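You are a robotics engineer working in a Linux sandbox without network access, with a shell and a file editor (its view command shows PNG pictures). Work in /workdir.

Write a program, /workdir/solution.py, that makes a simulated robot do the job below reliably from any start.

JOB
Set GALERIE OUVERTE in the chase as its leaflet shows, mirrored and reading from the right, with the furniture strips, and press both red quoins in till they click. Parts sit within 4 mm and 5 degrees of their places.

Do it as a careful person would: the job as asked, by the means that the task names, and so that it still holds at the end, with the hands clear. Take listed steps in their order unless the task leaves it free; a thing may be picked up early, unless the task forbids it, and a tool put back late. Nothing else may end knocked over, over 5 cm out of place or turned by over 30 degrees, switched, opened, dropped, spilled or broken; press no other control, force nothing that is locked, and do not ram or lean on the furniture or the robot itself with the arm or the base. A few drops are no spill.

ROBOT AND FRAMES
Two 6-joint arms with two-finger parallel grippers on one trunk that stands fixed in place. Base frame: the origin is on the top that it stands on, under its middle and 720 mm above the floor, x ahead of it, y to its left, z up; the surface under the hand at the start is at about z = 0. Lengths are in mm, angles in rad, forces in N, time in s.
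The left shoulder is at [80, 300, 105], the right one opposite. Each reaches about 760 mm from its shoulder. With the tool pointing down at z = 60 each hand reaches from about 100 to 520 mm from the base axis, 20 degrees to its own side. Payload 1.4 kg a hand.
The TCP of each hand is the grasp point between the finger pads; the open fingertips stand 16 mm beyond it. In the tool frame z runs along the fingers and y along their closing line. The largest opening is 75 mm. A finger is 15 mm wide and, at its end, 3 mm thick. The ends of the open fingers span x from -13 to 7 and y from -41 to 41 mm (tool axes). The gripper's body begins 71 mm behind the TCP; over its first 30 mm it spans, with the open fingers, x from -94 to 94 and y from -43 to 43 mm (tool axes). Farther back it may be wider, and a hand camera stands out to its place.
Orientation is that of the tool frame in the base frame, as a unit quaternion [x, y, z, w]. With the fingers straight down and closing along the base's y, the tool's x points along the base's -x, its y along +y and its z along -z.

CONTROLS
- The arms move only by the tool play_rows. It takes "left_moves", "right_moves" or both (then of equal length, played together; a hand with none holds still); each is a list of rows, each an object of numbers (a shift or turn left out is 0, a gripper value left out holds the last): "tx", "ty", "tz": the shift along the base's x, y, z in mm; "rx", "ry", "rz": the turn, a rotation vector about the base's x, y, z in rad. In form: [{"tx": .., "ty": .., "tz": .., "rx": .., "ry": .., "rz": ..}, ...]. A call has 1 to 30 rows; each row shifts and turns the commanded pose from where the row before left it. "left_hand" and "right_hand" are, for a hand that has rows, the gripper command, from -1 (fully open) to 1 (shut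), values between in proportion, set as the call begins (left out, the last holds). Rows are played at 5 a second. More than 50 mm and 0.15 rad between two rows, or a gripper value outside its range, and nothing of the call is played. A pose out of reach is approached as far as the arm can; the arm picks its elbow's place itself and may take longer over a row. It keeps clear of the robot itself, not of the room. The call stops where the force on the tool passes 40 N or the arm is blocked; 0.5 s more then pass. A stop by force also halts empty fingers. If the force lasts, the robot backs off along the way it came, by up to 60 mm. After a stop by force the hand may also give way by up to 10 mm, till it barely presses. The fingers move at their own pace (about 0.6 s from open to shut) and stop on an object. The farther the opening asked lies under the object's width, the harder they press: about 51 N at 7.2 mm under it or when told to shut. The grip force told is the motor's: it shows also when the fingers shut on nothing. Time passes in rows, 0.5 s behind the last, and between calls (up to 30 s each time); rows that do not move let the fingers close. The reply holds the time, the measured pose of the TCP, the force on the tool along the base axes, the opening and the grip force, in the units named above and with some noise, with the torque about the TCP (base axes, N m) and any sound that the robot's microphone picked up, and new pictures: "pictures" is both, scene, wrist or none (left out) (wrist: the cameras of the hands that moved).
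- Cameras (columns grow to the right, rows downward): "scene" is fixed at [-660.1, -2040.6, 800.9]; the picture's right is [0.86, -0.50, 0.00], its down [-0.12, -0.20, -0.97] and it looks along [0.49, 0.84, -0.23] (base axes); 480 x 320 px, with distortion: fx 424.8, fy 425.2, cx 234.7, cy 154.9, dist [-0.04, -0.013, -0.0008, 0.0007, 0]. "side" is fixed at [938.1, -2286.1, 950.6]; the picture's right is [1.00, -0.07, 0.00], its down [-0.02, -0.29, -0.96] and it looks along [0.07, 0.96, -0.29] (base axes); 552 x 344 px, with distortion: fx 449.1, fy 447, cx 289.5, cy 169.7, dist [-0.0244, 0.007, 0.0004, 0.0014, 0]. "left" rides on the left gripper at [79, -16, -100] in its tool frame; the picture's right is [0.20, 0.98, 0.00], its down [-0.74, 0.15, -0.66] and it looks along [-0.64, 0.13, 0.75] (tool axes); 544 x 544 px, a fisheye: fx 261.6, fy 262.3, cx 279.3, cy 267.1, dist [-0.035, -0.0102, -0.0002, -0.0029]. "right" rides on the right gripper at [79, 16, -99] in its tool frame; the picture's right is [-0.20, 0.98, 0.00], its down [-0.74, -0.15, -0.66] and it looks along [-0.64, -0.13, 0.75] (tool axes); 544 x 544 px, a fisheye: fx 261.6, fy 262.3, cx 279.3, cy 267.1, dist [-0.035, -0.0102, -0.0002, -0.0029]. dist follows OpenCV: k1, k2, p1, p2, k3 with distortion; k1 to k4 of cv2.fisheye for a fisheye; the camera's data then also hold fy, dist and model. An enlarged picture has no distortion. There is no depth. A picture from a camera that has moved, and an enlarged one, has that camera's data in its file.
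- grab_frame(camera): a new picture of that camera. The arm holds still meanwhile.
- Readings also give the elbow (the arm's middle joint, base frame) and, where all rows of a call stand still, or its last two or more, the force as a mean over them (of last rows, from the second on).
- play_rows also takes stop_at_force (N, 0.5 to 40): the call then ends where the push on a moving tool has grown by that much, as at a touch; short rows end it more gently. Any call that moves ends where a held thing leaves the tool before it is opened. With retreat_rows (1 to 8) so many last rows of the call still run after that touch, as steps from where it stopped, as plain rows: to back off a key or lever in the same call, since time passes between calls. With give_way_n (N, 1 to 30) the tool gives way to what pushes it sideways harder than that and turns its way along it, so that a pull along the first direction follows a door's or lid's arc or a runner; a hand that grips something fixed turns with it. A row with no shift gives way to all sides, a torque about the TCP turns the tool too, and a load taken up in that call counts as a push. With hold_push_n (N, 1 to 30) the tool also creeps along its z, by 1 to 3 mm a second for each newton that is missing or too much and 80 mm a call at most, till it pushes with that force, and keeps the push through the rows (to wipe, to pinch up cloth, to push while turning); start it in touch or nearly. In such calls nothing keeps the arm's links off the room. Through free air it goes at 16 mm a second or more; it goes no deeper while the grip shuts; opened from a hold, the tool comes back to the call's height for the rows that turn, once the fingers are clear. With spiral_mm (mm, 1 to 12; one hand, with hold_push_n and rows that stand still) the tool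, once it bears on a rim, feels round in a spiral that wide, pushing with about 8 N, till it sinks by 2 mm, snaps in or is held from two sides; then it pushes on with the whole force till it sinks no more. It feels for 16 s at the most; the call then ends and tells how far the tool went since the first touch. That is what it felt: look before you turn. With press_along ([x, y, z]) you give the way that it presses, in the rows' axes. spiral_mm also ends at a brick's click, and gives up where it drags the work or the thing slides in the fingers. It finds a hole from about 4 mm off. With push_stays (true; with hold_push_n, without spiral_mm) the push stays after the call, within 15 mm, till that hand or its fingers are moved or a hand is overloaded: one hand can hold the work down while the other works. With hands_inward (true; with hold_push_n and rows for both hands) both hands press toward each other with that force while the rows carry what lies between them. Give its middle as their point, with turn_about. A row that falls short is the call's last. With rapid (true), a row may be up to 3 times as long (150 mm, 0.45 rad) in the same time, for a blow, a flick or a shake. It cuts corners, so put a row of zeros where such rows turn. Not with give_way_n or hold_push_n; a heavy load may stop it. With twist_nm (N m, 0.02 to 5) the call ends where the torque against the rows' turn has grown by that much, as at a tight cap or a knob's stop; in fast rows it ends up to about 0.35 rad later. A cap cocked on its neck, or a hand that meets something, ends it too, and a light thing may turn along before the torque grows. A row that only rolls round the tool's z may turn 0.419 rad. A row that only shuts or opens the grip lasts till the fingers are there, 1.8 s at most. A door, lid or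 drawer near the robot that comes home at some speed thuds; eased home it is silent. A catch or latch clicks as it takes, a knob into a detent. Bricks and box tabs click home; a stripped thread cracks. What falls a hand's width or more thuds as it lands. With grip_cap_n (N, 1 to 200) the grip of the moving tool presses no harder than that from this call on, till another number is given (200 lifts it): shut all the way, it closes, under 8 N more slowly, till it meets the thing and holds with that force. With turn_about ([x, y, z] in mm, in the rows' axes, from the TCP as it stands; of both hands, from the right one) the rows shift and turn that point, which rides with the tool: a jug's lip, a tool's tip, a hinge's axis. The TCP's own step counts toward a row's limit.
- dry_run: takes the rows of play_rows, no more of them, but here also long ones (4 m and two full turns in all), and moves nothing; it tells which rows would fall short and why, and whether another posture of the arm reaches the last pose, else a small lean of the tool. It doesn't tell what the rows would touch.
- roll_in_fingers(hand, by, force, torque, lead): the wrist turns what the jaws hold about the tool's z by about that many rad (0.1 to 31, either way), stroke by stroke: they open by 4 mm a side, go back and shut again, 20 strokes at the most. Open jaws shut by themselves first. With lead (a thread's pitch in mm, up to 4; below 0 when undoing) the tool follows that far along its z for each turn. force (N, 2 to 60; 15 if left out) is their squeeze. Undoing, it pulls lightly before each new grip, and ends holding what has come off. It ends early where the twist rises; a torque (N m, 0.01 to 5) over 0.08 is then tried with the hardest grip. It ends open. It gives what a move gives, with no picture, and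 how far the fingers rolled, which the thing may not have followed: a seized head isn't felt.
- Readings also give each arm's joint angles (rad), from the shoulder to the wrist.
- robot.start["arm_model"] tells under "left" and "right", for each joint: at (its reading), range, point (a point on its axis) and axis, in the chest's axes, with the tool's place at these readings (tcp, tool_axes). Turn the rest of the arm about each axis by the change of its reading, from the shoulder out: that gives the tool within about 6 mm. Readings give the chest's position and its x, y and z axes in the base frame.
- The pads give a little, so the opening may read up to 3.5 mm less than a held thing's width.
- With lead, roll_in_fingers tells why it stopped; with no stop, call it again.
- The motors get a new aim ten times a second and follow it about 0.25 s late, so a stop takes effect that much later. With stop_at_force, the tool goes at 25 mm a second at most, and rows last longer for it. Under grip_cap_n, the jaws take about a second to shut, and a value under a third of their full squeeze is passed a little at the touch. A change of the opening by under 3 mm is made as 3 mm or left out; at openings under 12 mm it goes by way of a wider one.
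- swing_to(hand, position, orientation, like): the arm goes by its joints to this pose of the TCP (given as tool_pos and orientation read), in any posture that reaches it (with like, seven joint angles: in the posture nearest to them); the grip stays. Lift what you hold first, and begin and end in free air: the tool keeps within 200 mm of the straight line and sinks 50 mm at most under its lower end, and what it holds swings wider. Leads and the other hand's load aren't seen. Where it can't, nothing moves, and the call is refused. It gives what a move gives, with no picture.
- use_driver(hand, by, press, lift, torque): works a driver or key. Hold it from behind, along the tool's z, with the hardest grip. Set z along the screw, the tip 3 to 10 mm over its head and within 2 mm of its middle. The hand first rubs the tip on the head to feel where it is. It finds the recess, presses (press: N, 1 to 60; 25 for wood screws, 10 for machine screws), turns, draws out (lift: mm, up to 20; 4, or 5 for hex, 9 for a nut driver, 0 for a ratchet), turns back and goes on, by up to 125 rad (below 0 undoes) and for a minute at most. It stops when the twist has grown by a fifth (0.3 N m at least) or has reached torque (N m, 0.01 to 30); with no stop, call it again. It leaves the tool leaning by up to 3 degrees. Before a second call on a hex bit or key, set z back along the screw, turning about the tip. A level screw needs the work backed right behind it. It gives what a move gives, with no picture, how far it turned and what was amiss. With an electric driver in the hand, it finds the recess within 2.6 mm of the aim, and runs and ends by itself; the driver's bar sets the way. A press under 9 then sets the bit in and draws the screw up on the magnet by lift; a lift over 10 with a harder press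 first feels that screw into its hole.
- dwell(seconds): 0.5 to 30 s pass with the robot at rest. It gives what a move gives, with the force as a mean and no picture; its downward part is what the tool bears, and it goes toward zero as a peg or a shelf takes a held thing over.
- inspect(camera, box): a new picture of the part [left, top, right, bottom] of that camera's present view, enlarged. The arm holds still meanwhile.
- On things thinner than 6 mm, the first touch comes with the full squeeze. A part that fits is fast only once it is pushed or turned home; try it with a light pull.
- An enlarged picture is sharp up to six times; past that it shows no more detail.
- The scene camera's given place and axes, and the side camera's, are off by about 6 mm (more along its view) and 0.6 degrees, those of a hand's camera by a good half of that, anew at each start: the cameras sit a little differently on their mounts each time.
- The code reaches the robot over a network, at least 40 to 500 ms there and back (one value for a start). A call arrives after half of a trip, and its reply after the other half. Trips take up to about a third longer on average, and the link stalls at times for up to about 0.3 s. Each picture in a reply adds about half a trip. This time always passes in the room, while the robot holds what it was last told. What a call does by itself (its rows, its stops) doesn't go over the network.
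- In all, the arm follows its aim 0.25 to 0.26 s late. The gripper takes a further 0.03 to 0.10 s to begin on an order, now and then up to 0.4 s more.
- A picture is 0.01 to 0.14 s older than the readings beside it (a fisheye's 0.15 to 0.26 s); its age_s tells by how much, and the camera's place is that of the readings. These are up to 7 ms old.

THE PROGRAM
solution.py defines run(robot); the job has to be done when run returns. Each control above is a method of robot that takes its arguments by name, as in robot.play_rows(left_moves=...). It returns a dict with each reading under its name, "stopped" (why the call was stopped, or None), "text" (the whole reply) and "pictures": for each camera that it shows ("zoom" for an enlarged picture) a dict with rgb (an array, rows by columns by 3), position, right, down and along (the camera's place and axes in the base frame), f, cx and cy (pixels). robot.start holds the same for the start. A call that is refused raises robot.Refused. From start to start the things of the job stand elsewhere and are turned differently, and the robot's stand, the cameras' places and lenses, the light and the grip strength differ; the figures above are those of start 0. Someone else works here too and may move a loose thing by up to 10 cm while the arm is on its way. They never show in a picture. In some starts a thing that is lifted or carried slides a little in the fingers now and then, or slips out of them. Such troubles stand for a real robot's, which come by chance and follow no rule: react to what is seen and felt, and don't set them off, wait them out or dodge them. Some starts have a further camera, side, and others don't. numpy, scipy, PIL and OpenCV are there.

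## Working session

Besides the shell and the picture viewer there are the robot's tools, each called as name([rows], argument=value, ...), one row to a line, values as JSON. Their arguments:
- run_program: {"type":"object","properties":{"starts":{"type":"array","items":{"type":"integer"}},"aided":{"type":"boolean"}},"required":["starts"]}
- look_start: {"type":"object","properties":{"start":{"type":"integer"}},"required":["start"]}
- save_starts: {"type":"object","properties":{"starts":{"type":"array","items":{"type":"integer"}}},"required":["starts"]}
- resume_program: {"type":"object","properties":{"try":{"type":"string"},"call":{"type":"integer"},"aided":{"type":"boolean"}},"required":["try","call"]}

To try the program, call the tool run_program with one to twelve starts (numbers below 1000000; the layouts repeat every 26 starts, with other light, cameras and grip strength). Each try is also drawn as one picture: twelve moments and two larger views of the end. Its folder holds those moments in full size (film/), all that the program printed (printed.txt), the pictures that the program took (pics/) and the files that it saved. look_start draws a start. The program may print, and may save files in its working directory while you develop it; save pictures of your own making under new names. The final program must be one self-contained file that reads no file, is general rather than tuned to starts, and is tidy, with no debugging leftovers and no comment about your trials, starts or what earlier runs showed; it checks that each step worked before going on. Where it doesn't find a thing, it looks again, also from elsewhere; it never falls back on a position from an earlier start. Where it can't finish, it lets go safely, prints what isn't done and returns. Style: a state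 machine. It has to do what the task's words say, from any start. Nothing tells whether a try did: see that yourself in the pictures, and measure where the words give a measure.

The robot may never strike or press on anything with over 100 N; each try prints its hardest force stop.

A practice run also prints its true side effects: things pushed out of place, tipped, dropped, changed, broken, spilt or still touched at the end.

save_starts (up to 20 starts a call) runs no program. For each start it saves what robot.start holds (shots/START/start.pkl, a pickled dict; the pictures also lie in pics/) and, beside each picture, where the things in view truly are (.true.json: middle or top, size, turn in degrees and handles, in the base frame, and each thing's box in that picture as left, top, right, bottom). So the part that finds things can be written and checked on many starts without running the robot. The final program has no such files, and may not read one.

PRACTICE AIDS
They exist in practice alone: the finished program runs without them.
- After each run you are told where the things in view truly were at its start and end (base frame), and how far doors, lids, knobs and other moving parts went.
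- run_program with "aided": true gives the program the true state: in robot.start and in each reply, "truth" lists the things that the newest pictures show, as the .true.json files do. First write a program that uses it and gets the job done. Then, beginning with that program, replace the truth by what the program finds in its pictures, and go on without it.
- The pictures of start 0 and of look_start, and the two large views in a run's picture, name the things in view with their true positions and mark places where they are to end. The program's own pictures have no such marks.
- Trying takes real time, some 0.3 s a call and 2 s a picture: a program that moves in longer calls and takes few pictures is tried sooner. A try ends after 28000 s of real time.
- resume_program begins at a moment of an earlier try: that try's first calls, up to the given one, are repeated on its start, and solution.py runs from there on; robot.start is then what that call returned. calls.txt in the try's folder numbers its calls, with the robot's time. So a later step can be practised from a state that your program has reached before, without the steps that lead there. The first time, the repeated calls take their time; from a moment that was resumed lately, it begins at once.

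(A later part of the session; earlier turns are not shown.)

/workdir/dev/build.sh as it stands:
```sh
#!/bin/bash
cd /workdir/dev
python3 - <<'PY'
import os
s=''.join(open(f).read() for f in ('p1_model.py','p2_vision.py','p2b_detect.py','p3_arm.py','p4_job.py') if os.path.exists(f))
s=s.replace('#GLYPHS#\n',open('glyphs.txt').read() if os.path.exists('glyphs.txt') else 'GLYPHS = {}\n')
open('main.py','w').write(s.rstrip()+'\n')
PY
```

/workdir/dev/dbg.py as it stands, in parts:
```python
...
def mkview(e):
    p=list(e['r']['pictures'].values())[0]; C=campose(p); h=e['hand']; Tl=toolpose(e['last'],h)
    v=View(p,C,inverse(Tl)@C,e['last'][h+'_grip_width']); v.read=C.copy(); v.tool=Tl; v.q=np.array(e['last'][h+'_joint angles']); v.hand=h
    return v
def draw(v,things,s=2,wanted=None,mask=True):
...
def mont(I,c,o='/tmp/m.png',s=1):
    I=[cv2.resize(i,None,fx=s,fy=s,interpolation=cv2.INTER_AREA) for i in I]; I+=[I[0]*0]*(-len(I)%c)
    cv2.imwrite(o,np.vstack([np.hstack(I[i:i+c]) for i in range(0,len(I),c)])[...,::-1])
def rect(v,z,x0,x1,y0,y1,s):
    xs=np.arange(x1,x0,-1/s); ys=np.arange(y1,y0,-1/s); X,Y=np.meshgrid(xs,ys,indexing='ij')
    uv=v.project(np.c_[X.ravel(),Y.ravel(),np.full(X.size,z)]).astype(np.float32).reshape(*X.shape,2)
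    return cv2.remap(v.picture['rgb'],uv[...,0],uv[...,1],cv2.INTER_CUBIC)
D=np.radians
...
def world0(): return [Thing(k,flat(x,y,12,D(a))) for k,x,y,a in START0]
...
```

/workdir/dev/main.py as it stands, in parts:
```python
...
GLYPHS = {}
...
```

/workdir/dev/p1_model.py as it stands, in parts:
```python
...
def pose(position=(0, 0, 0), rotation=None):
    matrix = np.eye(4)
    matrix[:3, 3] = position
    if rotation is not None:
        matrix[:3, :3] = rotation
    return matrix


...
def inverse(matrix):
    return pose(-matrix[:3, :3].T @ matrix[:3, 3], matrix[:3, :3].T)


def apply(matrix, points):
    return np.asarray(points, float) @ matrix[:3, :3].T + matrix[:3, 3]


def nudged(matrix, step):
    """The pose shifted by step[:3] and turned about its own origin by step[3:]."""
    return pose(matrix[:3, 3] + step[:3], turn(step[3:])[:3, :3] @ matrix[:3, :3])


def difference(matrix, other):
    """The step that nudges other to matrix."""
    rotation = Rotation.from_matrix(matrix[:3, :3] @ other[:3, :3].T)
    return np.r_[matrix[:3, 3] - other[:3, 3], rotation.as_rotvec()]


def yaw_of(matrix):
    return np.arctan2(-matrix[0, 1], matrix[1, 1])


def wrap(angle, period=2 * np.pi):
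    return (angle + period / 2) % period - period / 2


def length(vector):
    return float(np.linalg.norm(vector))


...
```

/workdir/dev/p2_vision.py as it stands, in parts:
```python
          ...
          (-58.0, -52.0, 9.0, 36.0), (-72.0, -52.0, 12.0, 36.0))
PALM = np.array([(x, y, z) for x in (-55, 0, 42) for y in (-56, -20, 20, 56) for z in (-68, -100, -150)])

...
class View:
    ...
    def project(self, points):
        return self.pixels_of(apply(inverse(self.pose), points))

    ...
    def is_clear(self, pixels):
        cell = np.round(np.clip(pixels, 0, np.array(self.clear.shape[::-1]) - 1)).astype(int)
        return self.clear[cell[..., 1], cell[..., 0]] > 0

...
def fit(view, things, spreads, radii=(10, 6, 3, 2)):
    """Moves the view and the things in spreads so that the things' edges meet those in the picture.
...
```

View /tmp/m.png

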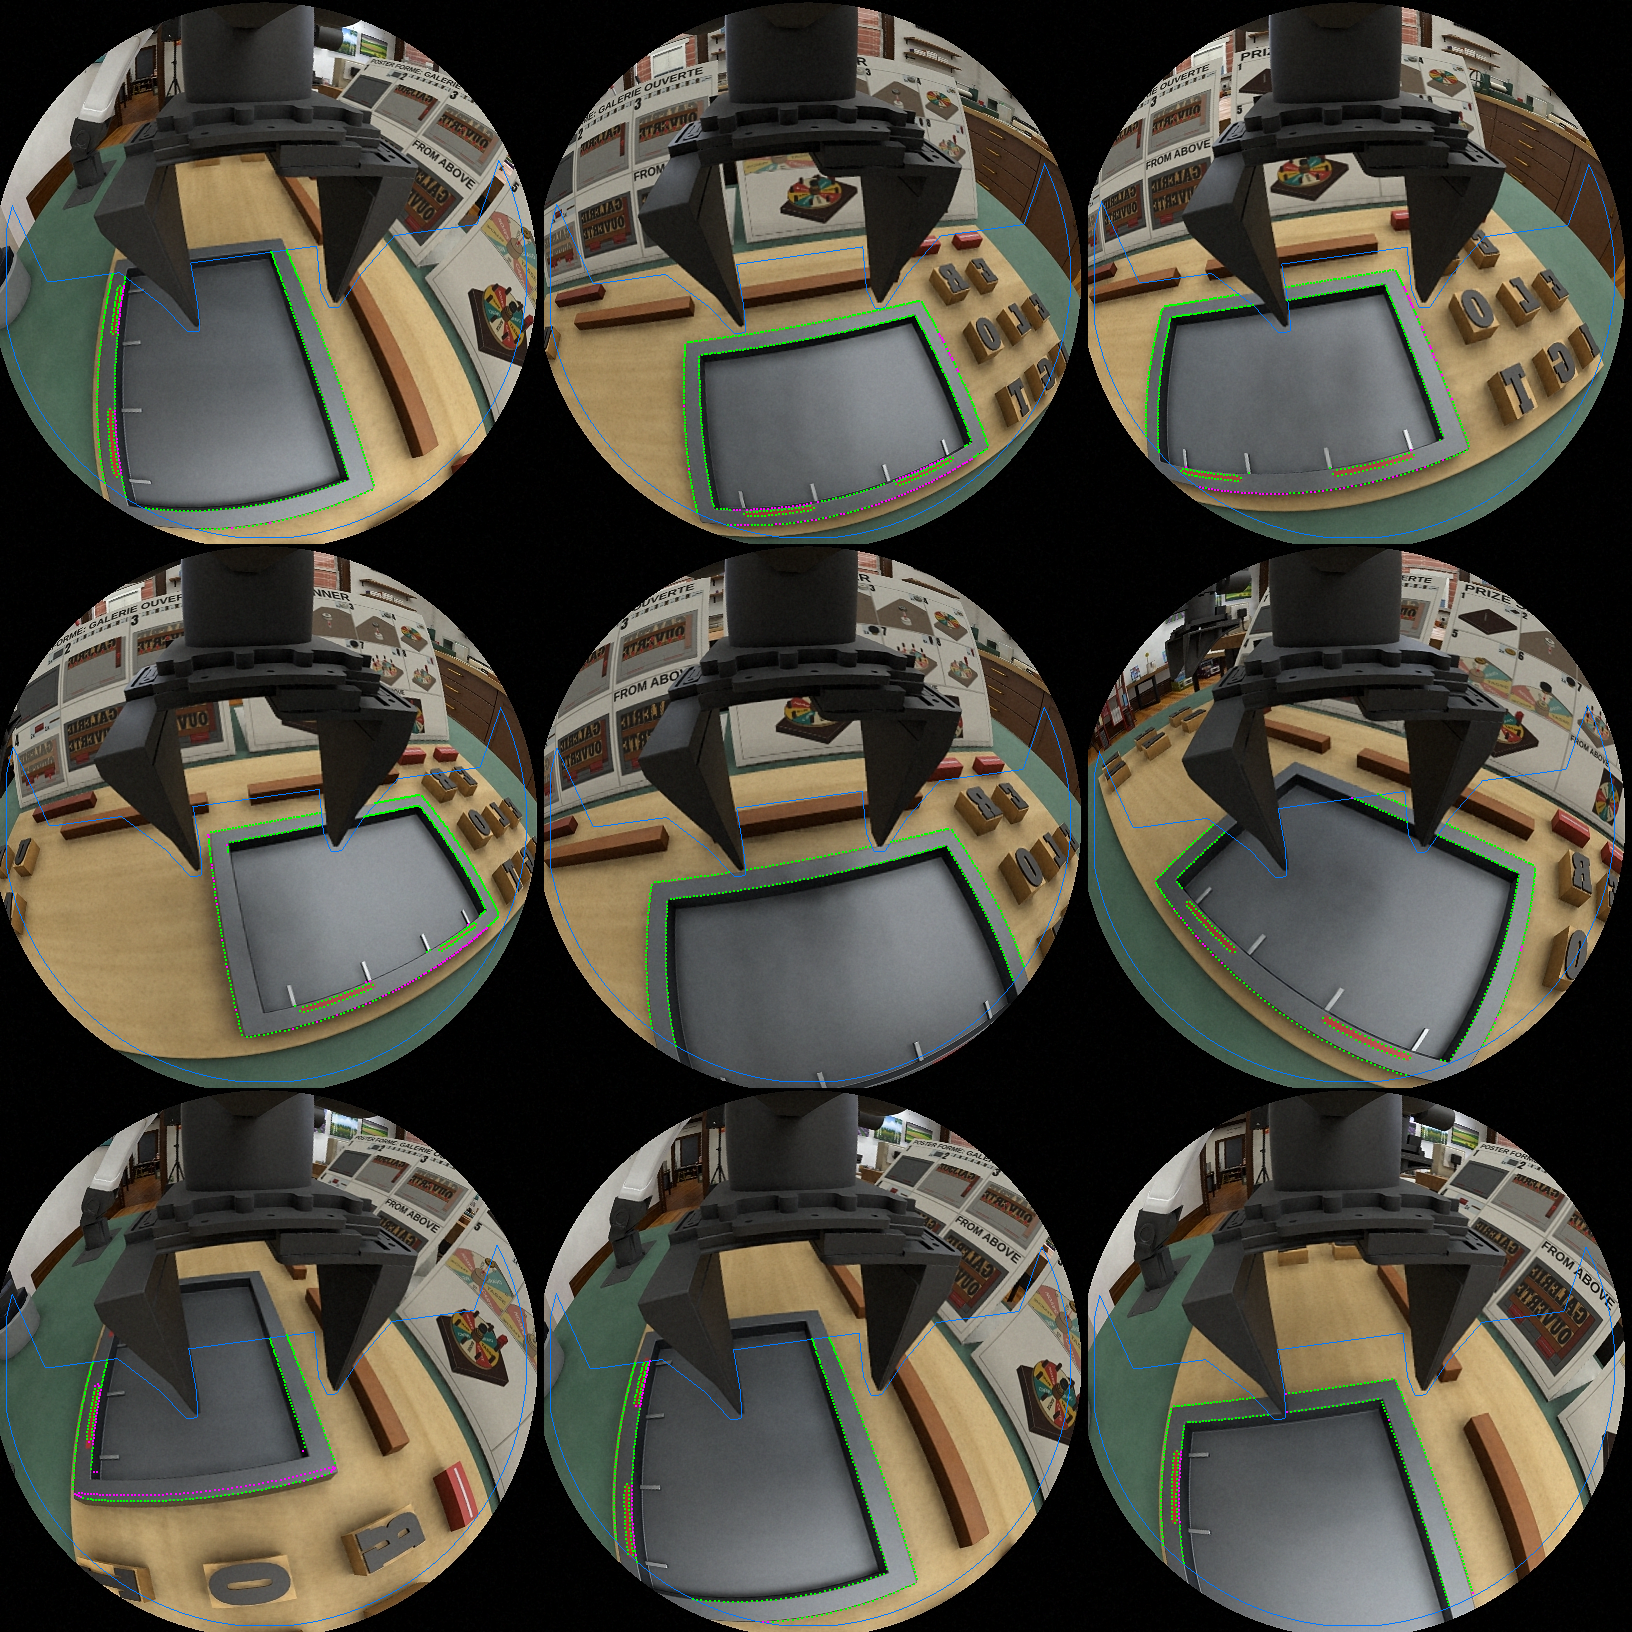

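```bash
cd /workdir; sed -i 's/for x in (-55, 0, 42) for y in (-56, -20, 20, 56) for z in (-68, -100, -150)/for x in (-55, 14) for y in (-70, -20, 20, 70) for z in (-67, -100, -150)/' dev/p2_vision.py; dev/build.sh
cat > dev/glyph_extract.py <<'EOF'
import sys; sys.path.insert(0,'/workdir/dev')
from dbg import *
import json
L=pickle.load(open('/workdir/runs/009_start0/log.pkl','rb'))
POS=dict(G=(229,-344),I=(229,-404),T=(228,-284),O=(308,-284),L=(309,-344),E=(309,-404),R=(388,-284),U=(387,251),A=(307,251),V=(227,316))
S=20
def topmask(v,th):
    g=np.arange(-30,30,1/S); X,Y=np.meshgrid(g,g,indexing='ij')
    uv=v.project(apply(th.pose,np.c_[X.ravel(),Y.ravel(),np.full(X.size,23.)])).astype(np.float32).reshape(*X.shape,2)
    im=cv2.remap(v.rgb,uv[...,0],uv[...,1],cv2.INTER_CUBIC); im=cv2.GaussianBlur(im,(0,0),2)
    rb=im[...,0]-im[...,2]; lum=im.mean(2)
    m=(rb<35)&(lum<100)
    n,lab,st,_=cv2.connectedComponentsWithStats(m.astype(np.uint8)); k=1+st[1:,4].argmax(); m=lab==k
    med=np.median(lum[m]); rb0=np.median(rb[m])
    m&=(lum>0.78*med)&(rb<rb0+32)
    m=cv2.morphologyEx(m.astype(np.uint8),cv2.MORPH_OPEN,np.ones((7,7)))
    n,lab,st,_=cv2.connectedComponentsWithStats(m); m=(lab==1+st[1:,4].argmax()).astype(np.uint8)
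    return m,im
def rings(m):
    cs,hi=cv2.findContours(m,cv2.RETR_CCOMP,cv2.CHAIN_APPROX_NONE); out=[]
    for c,h in zip(cs,hi[0]):
        if cv2.contourArea(c)<2*S*S: continue
        a=cv2.approxPolyDP(c,0.16*S,True)[:,0,::-1]/S-30
        area=np.sum(a[:,0]*np.roll(a[:,1],-1)-a[:,1]*np.roll(a[:,0],-1))
        if (area>0)!=(h[3]<0): a=a[::-1]
        out.append(a)
    return out
def totext(r): return ' '.join('%d'%round(10*x) for x in r.ravel())
if __name__=='__main__':
    G={}; ims=[]
    for k,P in POS.items():
        ef=[e for e in L if e['tag']=='glyph'+k+'_fish'][0]; ez=[e for e in L if e['tag']=='glyph'+k][0]
        W=world0(); th=[t for t in W if t.kind==k and length(t.pose[:2,3]-P)<2][0]
        vz=mkview(ez)
        first=k not in GLYPHS
        best=None
        vf=mkview(ef); base=vf.pose
        for pit in (0,-1.7,-3.5,1.7,3.5):
          for rol in (-2,0,2):
            W2=world0(); vf.pose=nudged(vf.tool,np.r_[0,0,0,D(rol),D(pit),0])@inverse(vf.tool)@base
            sp={t:np.array([.3,.3,0,0,0,.005]) for t in W2}; sp[vf]=CAM
            q=fit(vf,W2,sp,radii=(20,12,8,5,3,2)); sc=sum(a*b for a,b in q.values())
            if best is None or sc>best[0]: best=(sc,vf.pose,W2,sum(a for a,b in q.values()))
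        vz.pose=best[1]; W=best[2]; th=[t for t in W if t.kind==k and length(t.pose[:2,3]-P)<3][0]
        q=fit(vz,W,{vz:np.array([.1,.1,.1,.001,.001,.001]),th:np.array([1,1,0,0,0,.02])},radii=(10,6,4,3))
        m,im=topmask(vz,th); r=rings(m); A=np.vstack(r)
        print(k,'%.2f'%(best[0]/best[3]),difference(best[1]@inverse(base)@vf.tool,vf.tool)*[1,1,1,57.3,57.3,57.3],'%d %.2f'%q[th],A.min(0),A.max(0),A.max(0)-A.min(0),th.size[1],[len(x) for x in r])
        G[k]=r
        im=np.clip(im*1.3,0,255).astype(np.uint8).copy()
        for a in r: cv2.polylines(im,[np.round((a[:,::-1]+30)*S).astype(np.int32)],True,(0,255,0),2)
        ims.append(im[::-1,::-1][100:-100,200:-200])
    pickle.dump(G,open('/workdir/dev/glyph.pkl','wb'))
    mont(ims,5,s=0.4)
EOF
python3 dev/glyph_extract.py
```

```text
G 0.51 [-2.66  0.03  3.22 -1.37 -2.87 -0.46] 59 0.18 [-20.25 -14.25] [20.15 14.55] [40.4 28.8] 31.0 [67]
I 0.55 [-3.2  -1.42  2.12 -1.53 -2.44 -0.5 ] 67 0.12 [-20.45  -7.5 ] [19.95  7.85] [40.4  15.35] 17.5 [74]
T 0.48 [-2.11  0.89  3.24 -0.82 -3.04 -0.74] 51 0.13 [-20.5 -10.2] [20.25 10.65] [40.75 20.85] 23.0 [62, 7]
O 0.50 [-2.75  2.53  3.34 -0.95 -3.17 -0.56] 57 0.18 [-20.4  -12.55] [20.05 12.65] [40.45 25.2 ] 27.7 [52, 23]
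L 0.52 [-2.22  0.78  3.28 -1.2  -2.86 -0.49] 62 0.20 [-20.45 -11.55] [20.05 11.7 ] [40.5  23.25] 25.6 [74]
E 0.51 [-2.35 -0.64  3.6  -1.56 -2.32 -0.46] 54 0.18 [-20.45 -10.7 ] [20.15 11.15] [40.6  21.85] 24.0 [100]
R 0.56 [-2.86  0.8   3.92 -0.58 -3.25 -0.56] 59 0.18 [-20.45 -13.6 ] [20.3 13.7] [40.75 27.3 ] 29.5 [73, 30, 25]
U 0.56 [ 0.56  4.71  0.97 -0.11  2.53 -0.78] 57 0.16 [-20.  -11.9] [20.4  12.55] [40.4  24.45] 26.4 [74]
A 0.50 [ 1.23  4.53  1.94  0.04  3.08 -0.63] 62 0.10 [-19.95 -15.55] [20.6 15.5] [40.55 31.05] 33.0 [78, 11, 10, 10]
V 0.48 [ 1.77  1.2   0.92 -1.05  2.62 -0.97] 59 0.12 [-20.1 -13.7] [20.3 14.2] [40.4 27.9] 30.0 [70, 33, 4]
```

View /tmp/m.png

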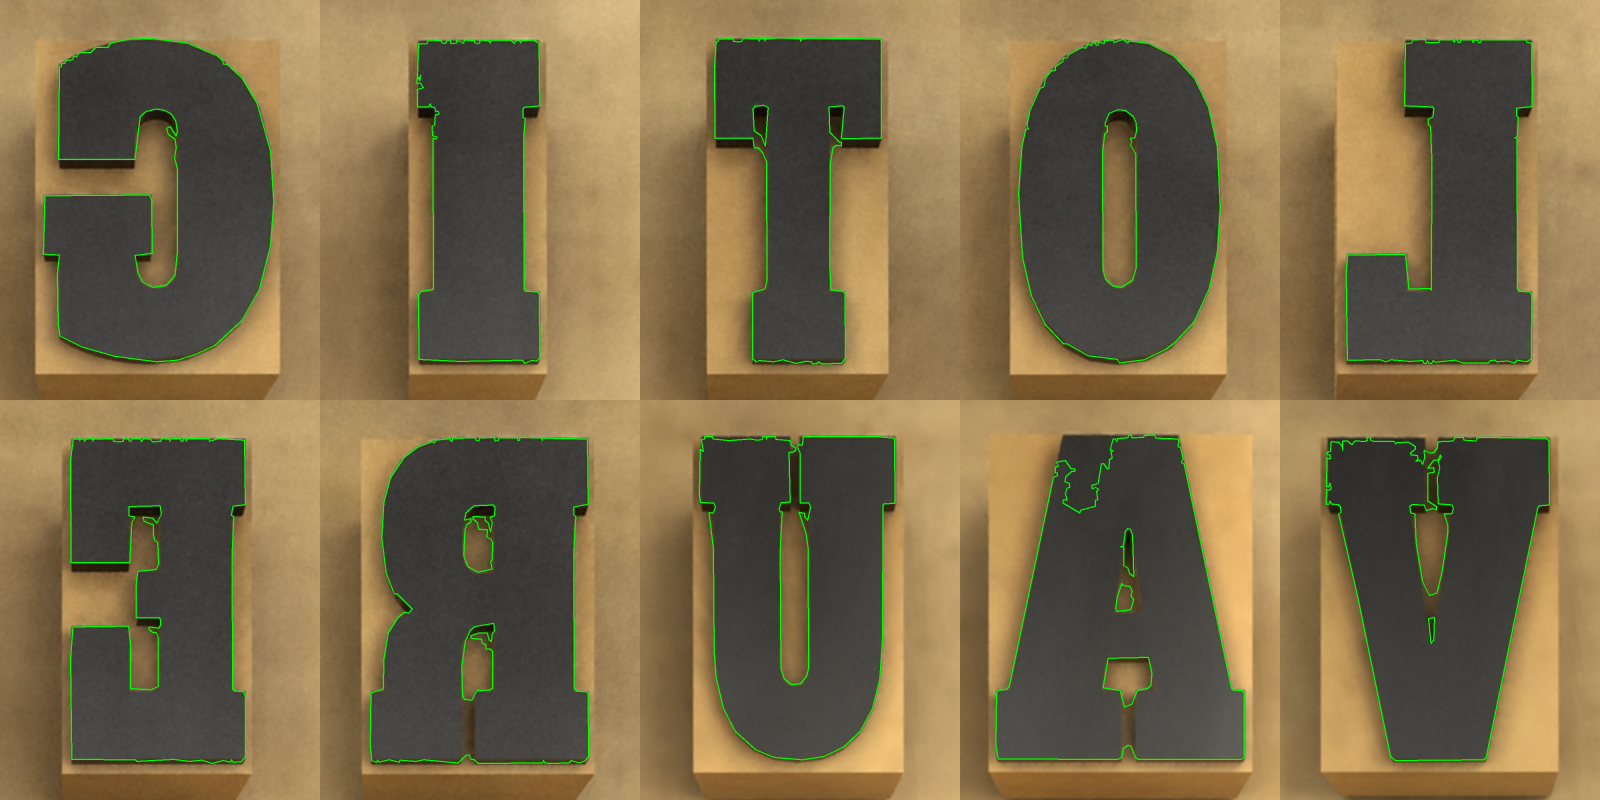

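```bash
cd /workdir; cat > dev/glyph_hand.py <<'EOF'
import numpy as np, textwrap
P=dict(
G=[[(59,66),(80,51),(110,43),(148,39),(187,43),(220,58),(243,79),(258,106),(269,150),(273,200),(270,248),(260,287),(242,321),(217,344),(187,358),(157,361),(115,357),(85,349),(59,337),(59,255),(44,254),(44,195),(152,195),(152,255),(135,255),(138,276),(147,286),(164,286),(176,274),(177,125),(168,111),(148,111),(138,125),(135,159),(59,159)]],
A=[[(1063,435),(1179,435),(1231,689),(1245,690),(1245,760),(1134,760),(1134,690),(1152,689),(1149,657),(1107,657),(1103,688),(1122,689),(1122,760),(996,760),(996,690),(1009,689)],[(1128,524),(1137,611),(1115,611)]],
L=[[(1405,40),(1532,40),(1532,107),(1517,107),(1517,291),(1532,292),(1532,361),(1347,361),(1347,254),(1406,254),(1409,289),(1431,289),(1431,107),(1405,106)]],
E=[[(71,438),(246,438),(246,506),(232,507),(232,690),(245,691),(245,762),(71,762),(71,626),(130,626),(130,689),(158,689),(158,618),(136,618),(136,571),(158,570),(158,506),(130,506),(130,562),(71,562)]],
R=[[(589,438),(589,506),(574,507),(574,690),(589,691),(589,763),(474,763),(474,691),(492,690),(492,624),(478,626),(467,636),(463,655),(462,763),(371,763),(371,691),(384,690),(385,655),(390,630),(401,614),(412,609),(395,594),(385,570),(382,537),(384,500),(392,474),(408,452),(430,441),(460,438)],[(493,506),(493,571),(474,570),(464,553),(464,523),(474,507)]],
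I=[[(418,40),(540,40),(540,106),(525,107),(524,291),(540,292),(540,361),(419,361),(419,292),(433,290),(433,107),(418,106)]],
O=[[(1120,39),(1145,42),(1168,52),(1188,72),(1204,105),(1216,145),(1220,200),(1217,255),(1205,300),(1190,328),(1168,349),(1145,359),(1120,362),(1093,359),(1070,348),(1048,326),(1033,297),(1022,255),(1019,200),(1022,145),(1033,103),(1050,72),(1071,52),(1095,42)],[(1127,110),(1136,122),(1136,274),(1127,287),(1112,287),(1103,274),(1103,122),(1112,110)]],
U=[[(701,436),(790,436),(790,503),(780,504),(780,671),(787,684),(801,684),(808,671),(809,504),(800,503),(800,436),(896,436),(896,503),(883,504),(882,660),(879,695),(871,720),(857,740),(832,755),(800,760),(765,755),(738,738),(723,712),(716,680),(714,504),(701,503)]],
V=[[(1327,437),(1425,437),(1425,504),(1412,505),(1431,642),(1451,505),(1438,504),(1438,437),(1550,437),(1550,505),(1538,506),(1486,760),(1391,760),(1338,506),(1327,505)]],
T=[[(715,39),(882,39),(882,138),(843,138),(843,106),(830,106),(830,290),(845,292),(845,362),(753,362),(753,292),(767,290),(767,106),(753,106),(753,138),(715,138)]])
H=40.2
out='# Outlines of the mirrored faces as x y pairs in tenths of a mm, with the ink on the left hand.\nGLYPHS = {\n'
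for k,rs in P.items():
    rs=[-np.array(r,float)[:,::-1] for r in rs]; lo,hi=rs[0].min(0),rs[0].max(0); s=H/(hi-lo)[0]
    txt=[]
    for i,r in enumerate(rs):
        a=(r-(lo+hi)/2)*s
        area=np.sum(a[:,0]*np.roll(a[:,1],-1)-a[:,1]*np.roll(a[:,0],-1))
        if (area>0)!=(i==0): a=a[::-1]
        L=textwrap.wrap(' '.join('%d'%round(10*x) for x in a.ravel()),96,break_on_hyphens=False)
        txt.append('\n          '.join('"%s%s"'%(l,' ' if j<len(L)-1 else '') for j,l in enumerate(L)))
    out+='    "%s": [%s],\n'%(k,',\n          '.join(txt))
    print(k,((hi-lo)*s).round(2))
open('/workdir/dev/glyphs.txt','w').write(out+'}\n')
EOF
python3 dev/glyph_hand.py; dev/build.sh
cat > dev/calib.py <<'EOF'
import sys; sys.path.insert(0,'/workdir/dev')
from dbg import *
def views():
    out=[]
    for run in ('008','009'):
        L=pickle.load(open('/workdir/runs/%s_start0/log.pkl'%run,'rb'))
        for e in L:
            if e['r'].get('pictures') and 'hand' in e and (e['tag'] in('cal','call') or e['tag'].endswith('_fish') or e['tag'].startswith('open')) and not e['tag'].startswith('fing'):
                v=mkview(e); v.tag=e['tag']; out.append(v)
    return out
def init(v):
    err=np.r_[-4,4,3,0,D(-3.2),D(-.6)] if v.hand=='right' else np.r_[1,4,1,0,D(2.8),D(-.7)]
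    v.pose=nudged(v.tool,err)@inverse(v.tool)@v.read
if __name__=='__main__':
    V=views(); ims=[]
    for v in V:
        init(v); W=world0()
        sp={t:np.array([.3,.3,0,0,0,.005]) for t in W}; sp[v]=CAM*.5
        q=fit(v,W,sp,radii=(14,10,6,3,2)); n=sum(a for a,b in q.values())
        print(v.hand[0],v.tag,v.tool[:3,3].round(),'%.0f'%np.degrees(yaw_of(v.tool)),'%d %.2f'%(n,sum(a*b for a,b in q.values())/n),difference(v.pose@inverse(v.read)@v.tool,v.tool)*[1,1,1,57.3,57.3,57.3])
    pickle.dump([v.pose for v in V],open('/workdir/dev/calposes.pkl','wb'))
    big=[rect(v,12,150,560,-520,420,1.6) for v in V]
    for i in (11,22,26,33): ims.append(draw(V[i],world0(),s=1.5 if 0 else 2)[250:1088])
    mont(ims,2,s=0.75)
EOF
python3 dev/calib.py
```

```text
G [40.2  28.59]
A [40.2 30.8]
L [40.2  23.17]
E [40.2  21.71]
R [40.2  26.96]
I [40.2  15.28]
O [40.2  25.02]
U [40.2  24.19]
V [40.2  27.75]
T [40.2  20.78]
r cal [ 330. -112.  127.] 0 1703 0.69 [-3.43  7.72  2.08 -0.07 -3.38 -0.63]
r cal [ 299. -180.   98.] -0 1524 0.69 [-3.16  5.68  2.68 -0.39 -3.34 -0.61]
r cal [301. -40. 100.] 0 1365 0.68 [-3.69  7.51  1.65  0.2  -3.32 -0.86]
r cal [ 359. -114.   72.] -0 1127 0.71 [-3.45  6.33  2.44 -0.18 -3.18 -0.68]
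r cal [ 299. -115.   68.] 45 957 0.63 [-4.85  6.02  2.33  0.27 -3.22 -1.07]
r cal [ 338. -190.   68.] 90 795 0.53 [-6.04  3.49  4.53  0.32 -3.26 -0.59]
r cal [ 340. -115.   69.] 90 767 0.63 [-7.2   4.18  4.14  0.64 -3.79 -0.9 ]
r cal [337. -30.  69.] 90 572 0.67 [-6.6   5.58  2.25  0.63 -3.22 -1.05]
r cal [269. -32.  68.] 90 593 0.67 [-6.66  6.46  1.57  1.11 -2.64 -0.82]
r cal [ 267. -110.   68.] 90 737 0.65 [-7.06  5.95  3.29  1.17 -2.88 -0.53]
r cal [ 267. -190.   71.] 90 801 0.52 [-5.81  3.95  3.95  0.76 -3.12 -0.64]
r cal [ 272. -249.   90.] 90 963 0.63 [-4.45  2.92  4.99  0.18 -3.1  -0.49]
r cal [ 301. -302.  110.] 90 1061 0.61 [-3.71  0.39  5.7  -0.42 -2.89 -0.45]
r cal [ 299. -115.  150.] 90 956 0.57 [-6.58  6.47  2.81  0.9  -3.12 -0.88]
r cal [ 300. -112.  149.] 1 1749 0.68 [-6.18  9.15  4.39  0.44 -3.21 -0.74]
r cal [281.  -1.  91.] 90 607 0.67 [-6.95  6.66  1.08  1.06 -2.8  -1.18]
r cal [282.  38.  90.] 90 606 0.70 [-7.95  6.72  0.11  1.24 -2.97 -0.85]
r glyphG_fish [ 255. -353.   79.] -0 1019 0.63 [-2.8   0.08  3.12 -1.36 -2.89 -0.49]
r glyphI_fish [ 254. -412.   79.] -0 881 0.65 [-3.71 -1.36  2.75 -1.69 -2.54 -0.55]
r glyphT_fish [ 255. -294.   77.] -0 1147 0.58 [-2.1   0.82  2.89 -0.76 -3.08 -0.72]
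r glyphO_fish [ 334. -292.   77.] -0 1232 0.63 [-2.7   2.45  3.09 -0.9  -3.21 -0.53]
r glyphL_fish [ 335. -353.   81.] -0 1099 0.66 [-2.36  0.9   3.48 -1.31 -2.94 -0.53]
r glyphE_fish [ 334. -415.   80.] -0 855 0.67 [-2.93 -0.44  3.3  -1.6  -2.6  -0.55]
r glyphR_fish [ 414. -295.   80.] 0 910 0.67 [-3.01  1.13  3.79 -0.68 -3.39 -0.6 ]
r quoin_fish [ 451. -309.   81.] -0 579 0.59 [-3.1   2.48  3.88 -0.69 -3.3  -0.43]
r quoin_fish [ 451. -309.   81.] -0 578 0.59 [-3.11  2.45  3.86 -0.66 -3.3  -0.43]
r strip_fish [ 410. -180.   96.] -0 1062 0.72 [-2.66  4.71  3.2  -0.48 -3.25 -0.72]
r strip_fish [ 410. -136.   98.] 90 712 0.65 [-5.6   2.74  4.98  0.45 -3.08 -0.99]
l glyphU_fish [410. 260.  81.] -0 823 0.64 [ 0.76  4.76  0.67 -0.23  2.57 -0.86]
l glyphA_fish [329. 260.  80.] -0 973 0.64 [ 1.    5.18  0.63 -0.17  2.63 -0.78]
l glyphV_fish [251. 323.  79.] -0 532 0.63 [ 1.51  1.37  0.34 -1.15  2.59 -0.95]
l short_fish [451. 216.  80.] -0 737 0.61 [ 0.85  6.44  0.54 -0.08  2.28 -0.87]
l call [401.  96. 100.] -0 1081 0.67 [ 1.54  9.2  -1.13  1.26  2.41 -0.96]
l call [330.  98. 128.] -0 1332 0.64 [ 2.13 10.41 -1.01  1.6   2.57 -0.78]
l call [300. 100. 129.] -45 1333 0.71 [ 5.53 10.14 -1.36  1.76  2.11 -0.78]
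l call [281.  60. 102.] -90 469 0.69 [ 7.86  9.06 -2.04  2.19  2.14 -0.89]
l call [278.  58.  69.] -0 798 0.68 [ 3.06 11.35 -1.45  2.37  2.44 -1.02]
l call [302. 196. 128.] 0 1166 0.70 [ 0.85  6.55  0.09  0.82  2.35 -0.95]
l call [300. 301. 147.] 0 862 0.65 [ 0.51  2.72  0.75 -0.5   2.36 -0.89]
l call [300. 279.  99.] -90 761 0.67 [ 3.5   0.97 -1.67 -0.28  2.79 -0.81]
r open1 [ 299. -115.   78.] 90 859 0.66 [-6.68  5.91  3.04  0.81 -3.   -0.62]
r open0.5 [ 299. -115.   78.] 89 813 0.66 [-7.07  5.82  2.99  0.8  -3.22 -0.72]
r open0 [ 299. -116.   78.] 89 798 0.66 [-7.29  5.7   3.19  0.95 -3.32 -0.7 ]
r open-0.3 [ 298. -116.   78.] 89 798 0.66 [-7.03  5.52  3.3   1.01 -3.25 -0.72]
r open-0.6 [ 299. -116.   78.] 89 790 0.65 [-7.08  5.56  3.33  1.04 -3.24 -0.71]
r open-1 [ 299. -116.   78.] 90 767 0.66 [-6.96  5.42  3.37  1.05 -3.18 -0.72]
```

View /tmp/m.png

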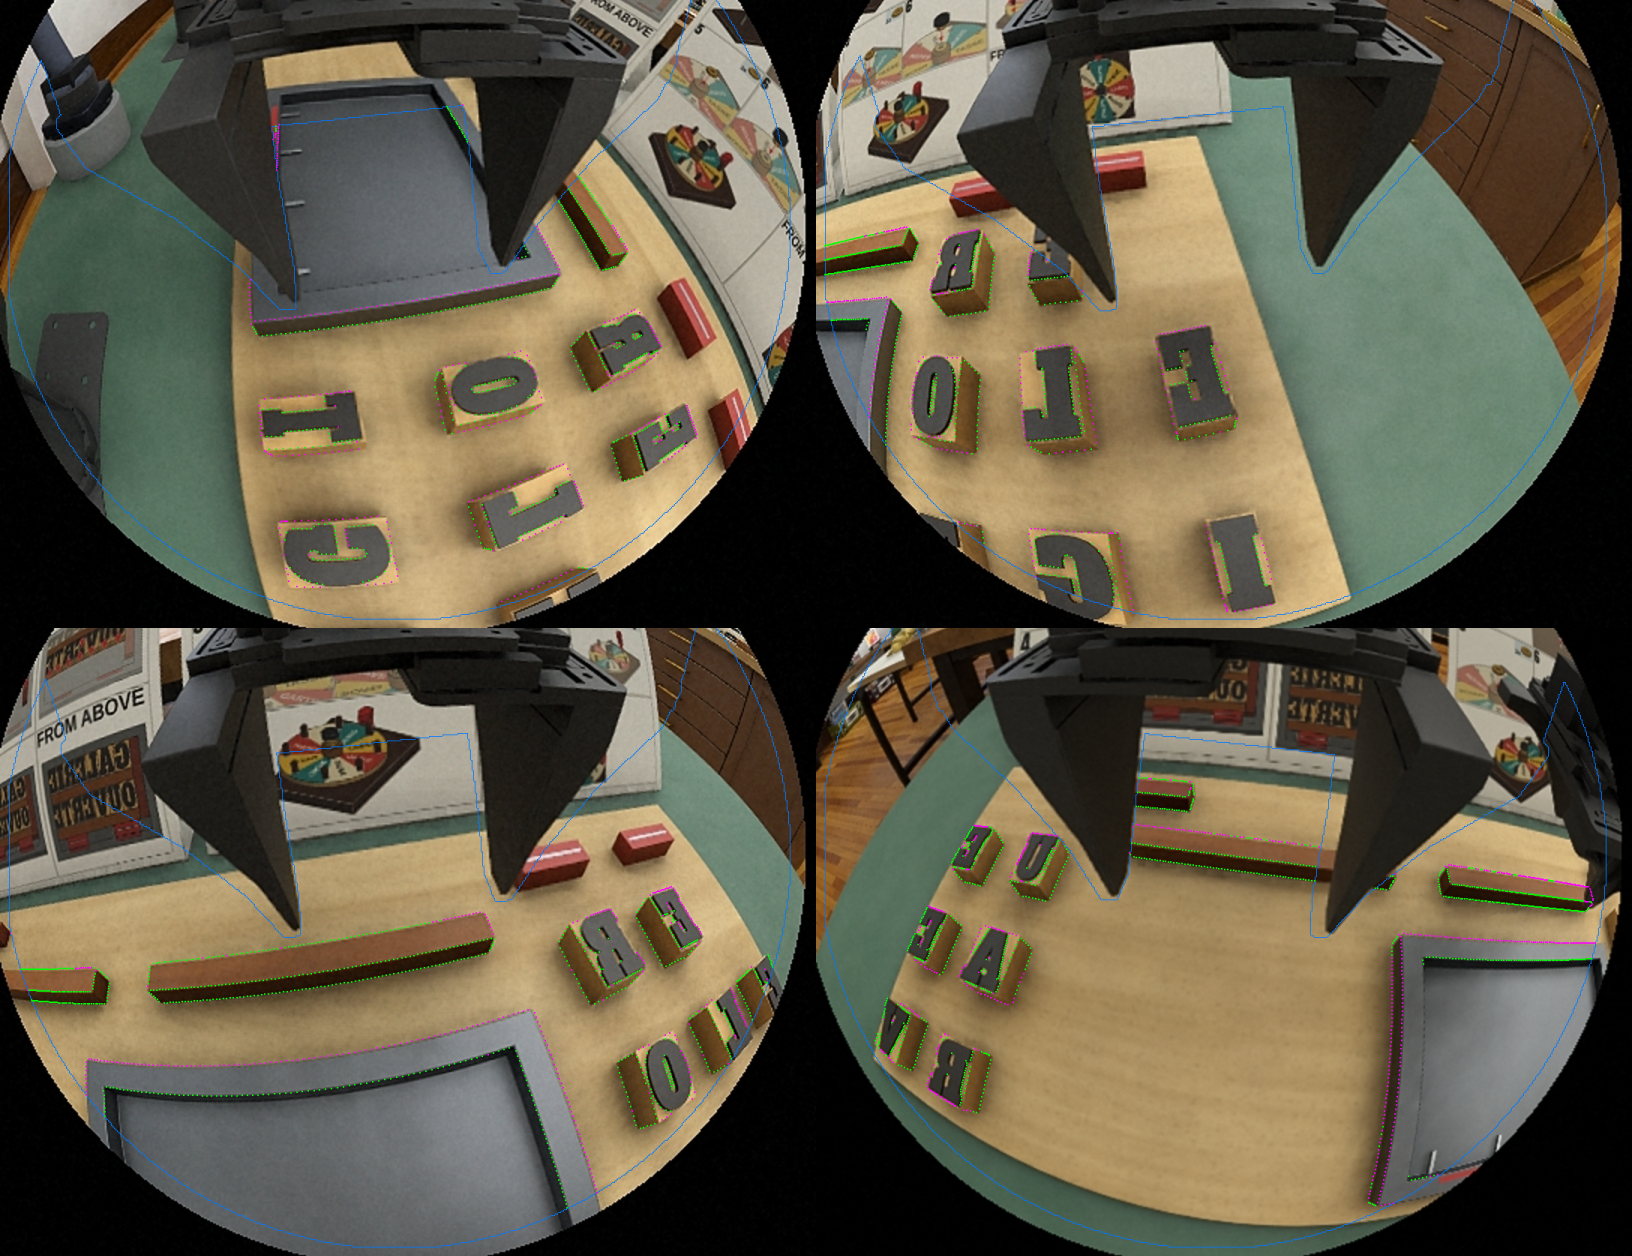

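```bash
cd /workdir; cat > /tmp/a.py <<'EOF'
import sys; sys.path.insert(0,'/workdir/dev')
from calib import *
V=views(); PP=pickle.load(open('/workdir/dev/calposes.pkl','rb'))
s=1.7
xs=np.arange(560,150,-1/s); ys=np.arange(420,-520,-1/s); X,Y=np.meshgrid(xs,ys,indexing='ij'); P=np.c_[X.ravel(),Y.ravel(),np.full(X.size,12.)]
best=np.full(X.size,1e9); out=np.zeros((X.size,3),np.uint8)
for v,p in zip(V,PP):
    v.pose=p; uv=v.project(P); d=np.linalg.norm(P-v.eye,axis=1)/ (v.eye[2]**0.7); d[~v.is_clear(uv)]=1e9
    im=cv2.remap(v.picture['rgb'],*np.moveaxis(uv.astype(np.float32).reshape(*X.shape,2),2,0),cv2.INTER_CUBIC).reshape(-1,3)
    m=d<best; best[m]=d[m]; out[m]=im[m]
out=out.reshape(*X.shape,3)
g=out[...,0].astype(int)-out[...,1]>8
for y in (-400,-200,0,100,200,330):
    k=np.flatnonzero(g[:,int((420-y)*s)]); k=k[xs[k]<520]; print('y',y,xs[k[0]],xs[k[-1]])
for x in (210,270,350,440,490):
    k=np.flatnonzero(g[int((560-x)*s)]); print('x',x,ys[k[0]],ys[k[-1]])
cv2.imwrite('/tmp/m.png',out[...,::-1])
EOF
python3 /tmp/a.py
```

```text
y -400 505.8823529411734 188.8235294117436
y -200 506.4705882352911 189.4117647058613
y 0 505.8823529411734 188.23529411762593
y 100 507.05882352940876 187.64705882350825
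y 200 506.4705882352911 188.23529411762593
y 330 506.4705882352911 187.05882352939057
x 210 354.7058823529438 -442.94117647055396
x 270 355.882352941179 -442.94117647055396
x 350 355.882352941179 -442.3529411764363
x 440 355.882352941179 -441.7647058823186
x 490 354.7058823529438 -441.176470588201
```

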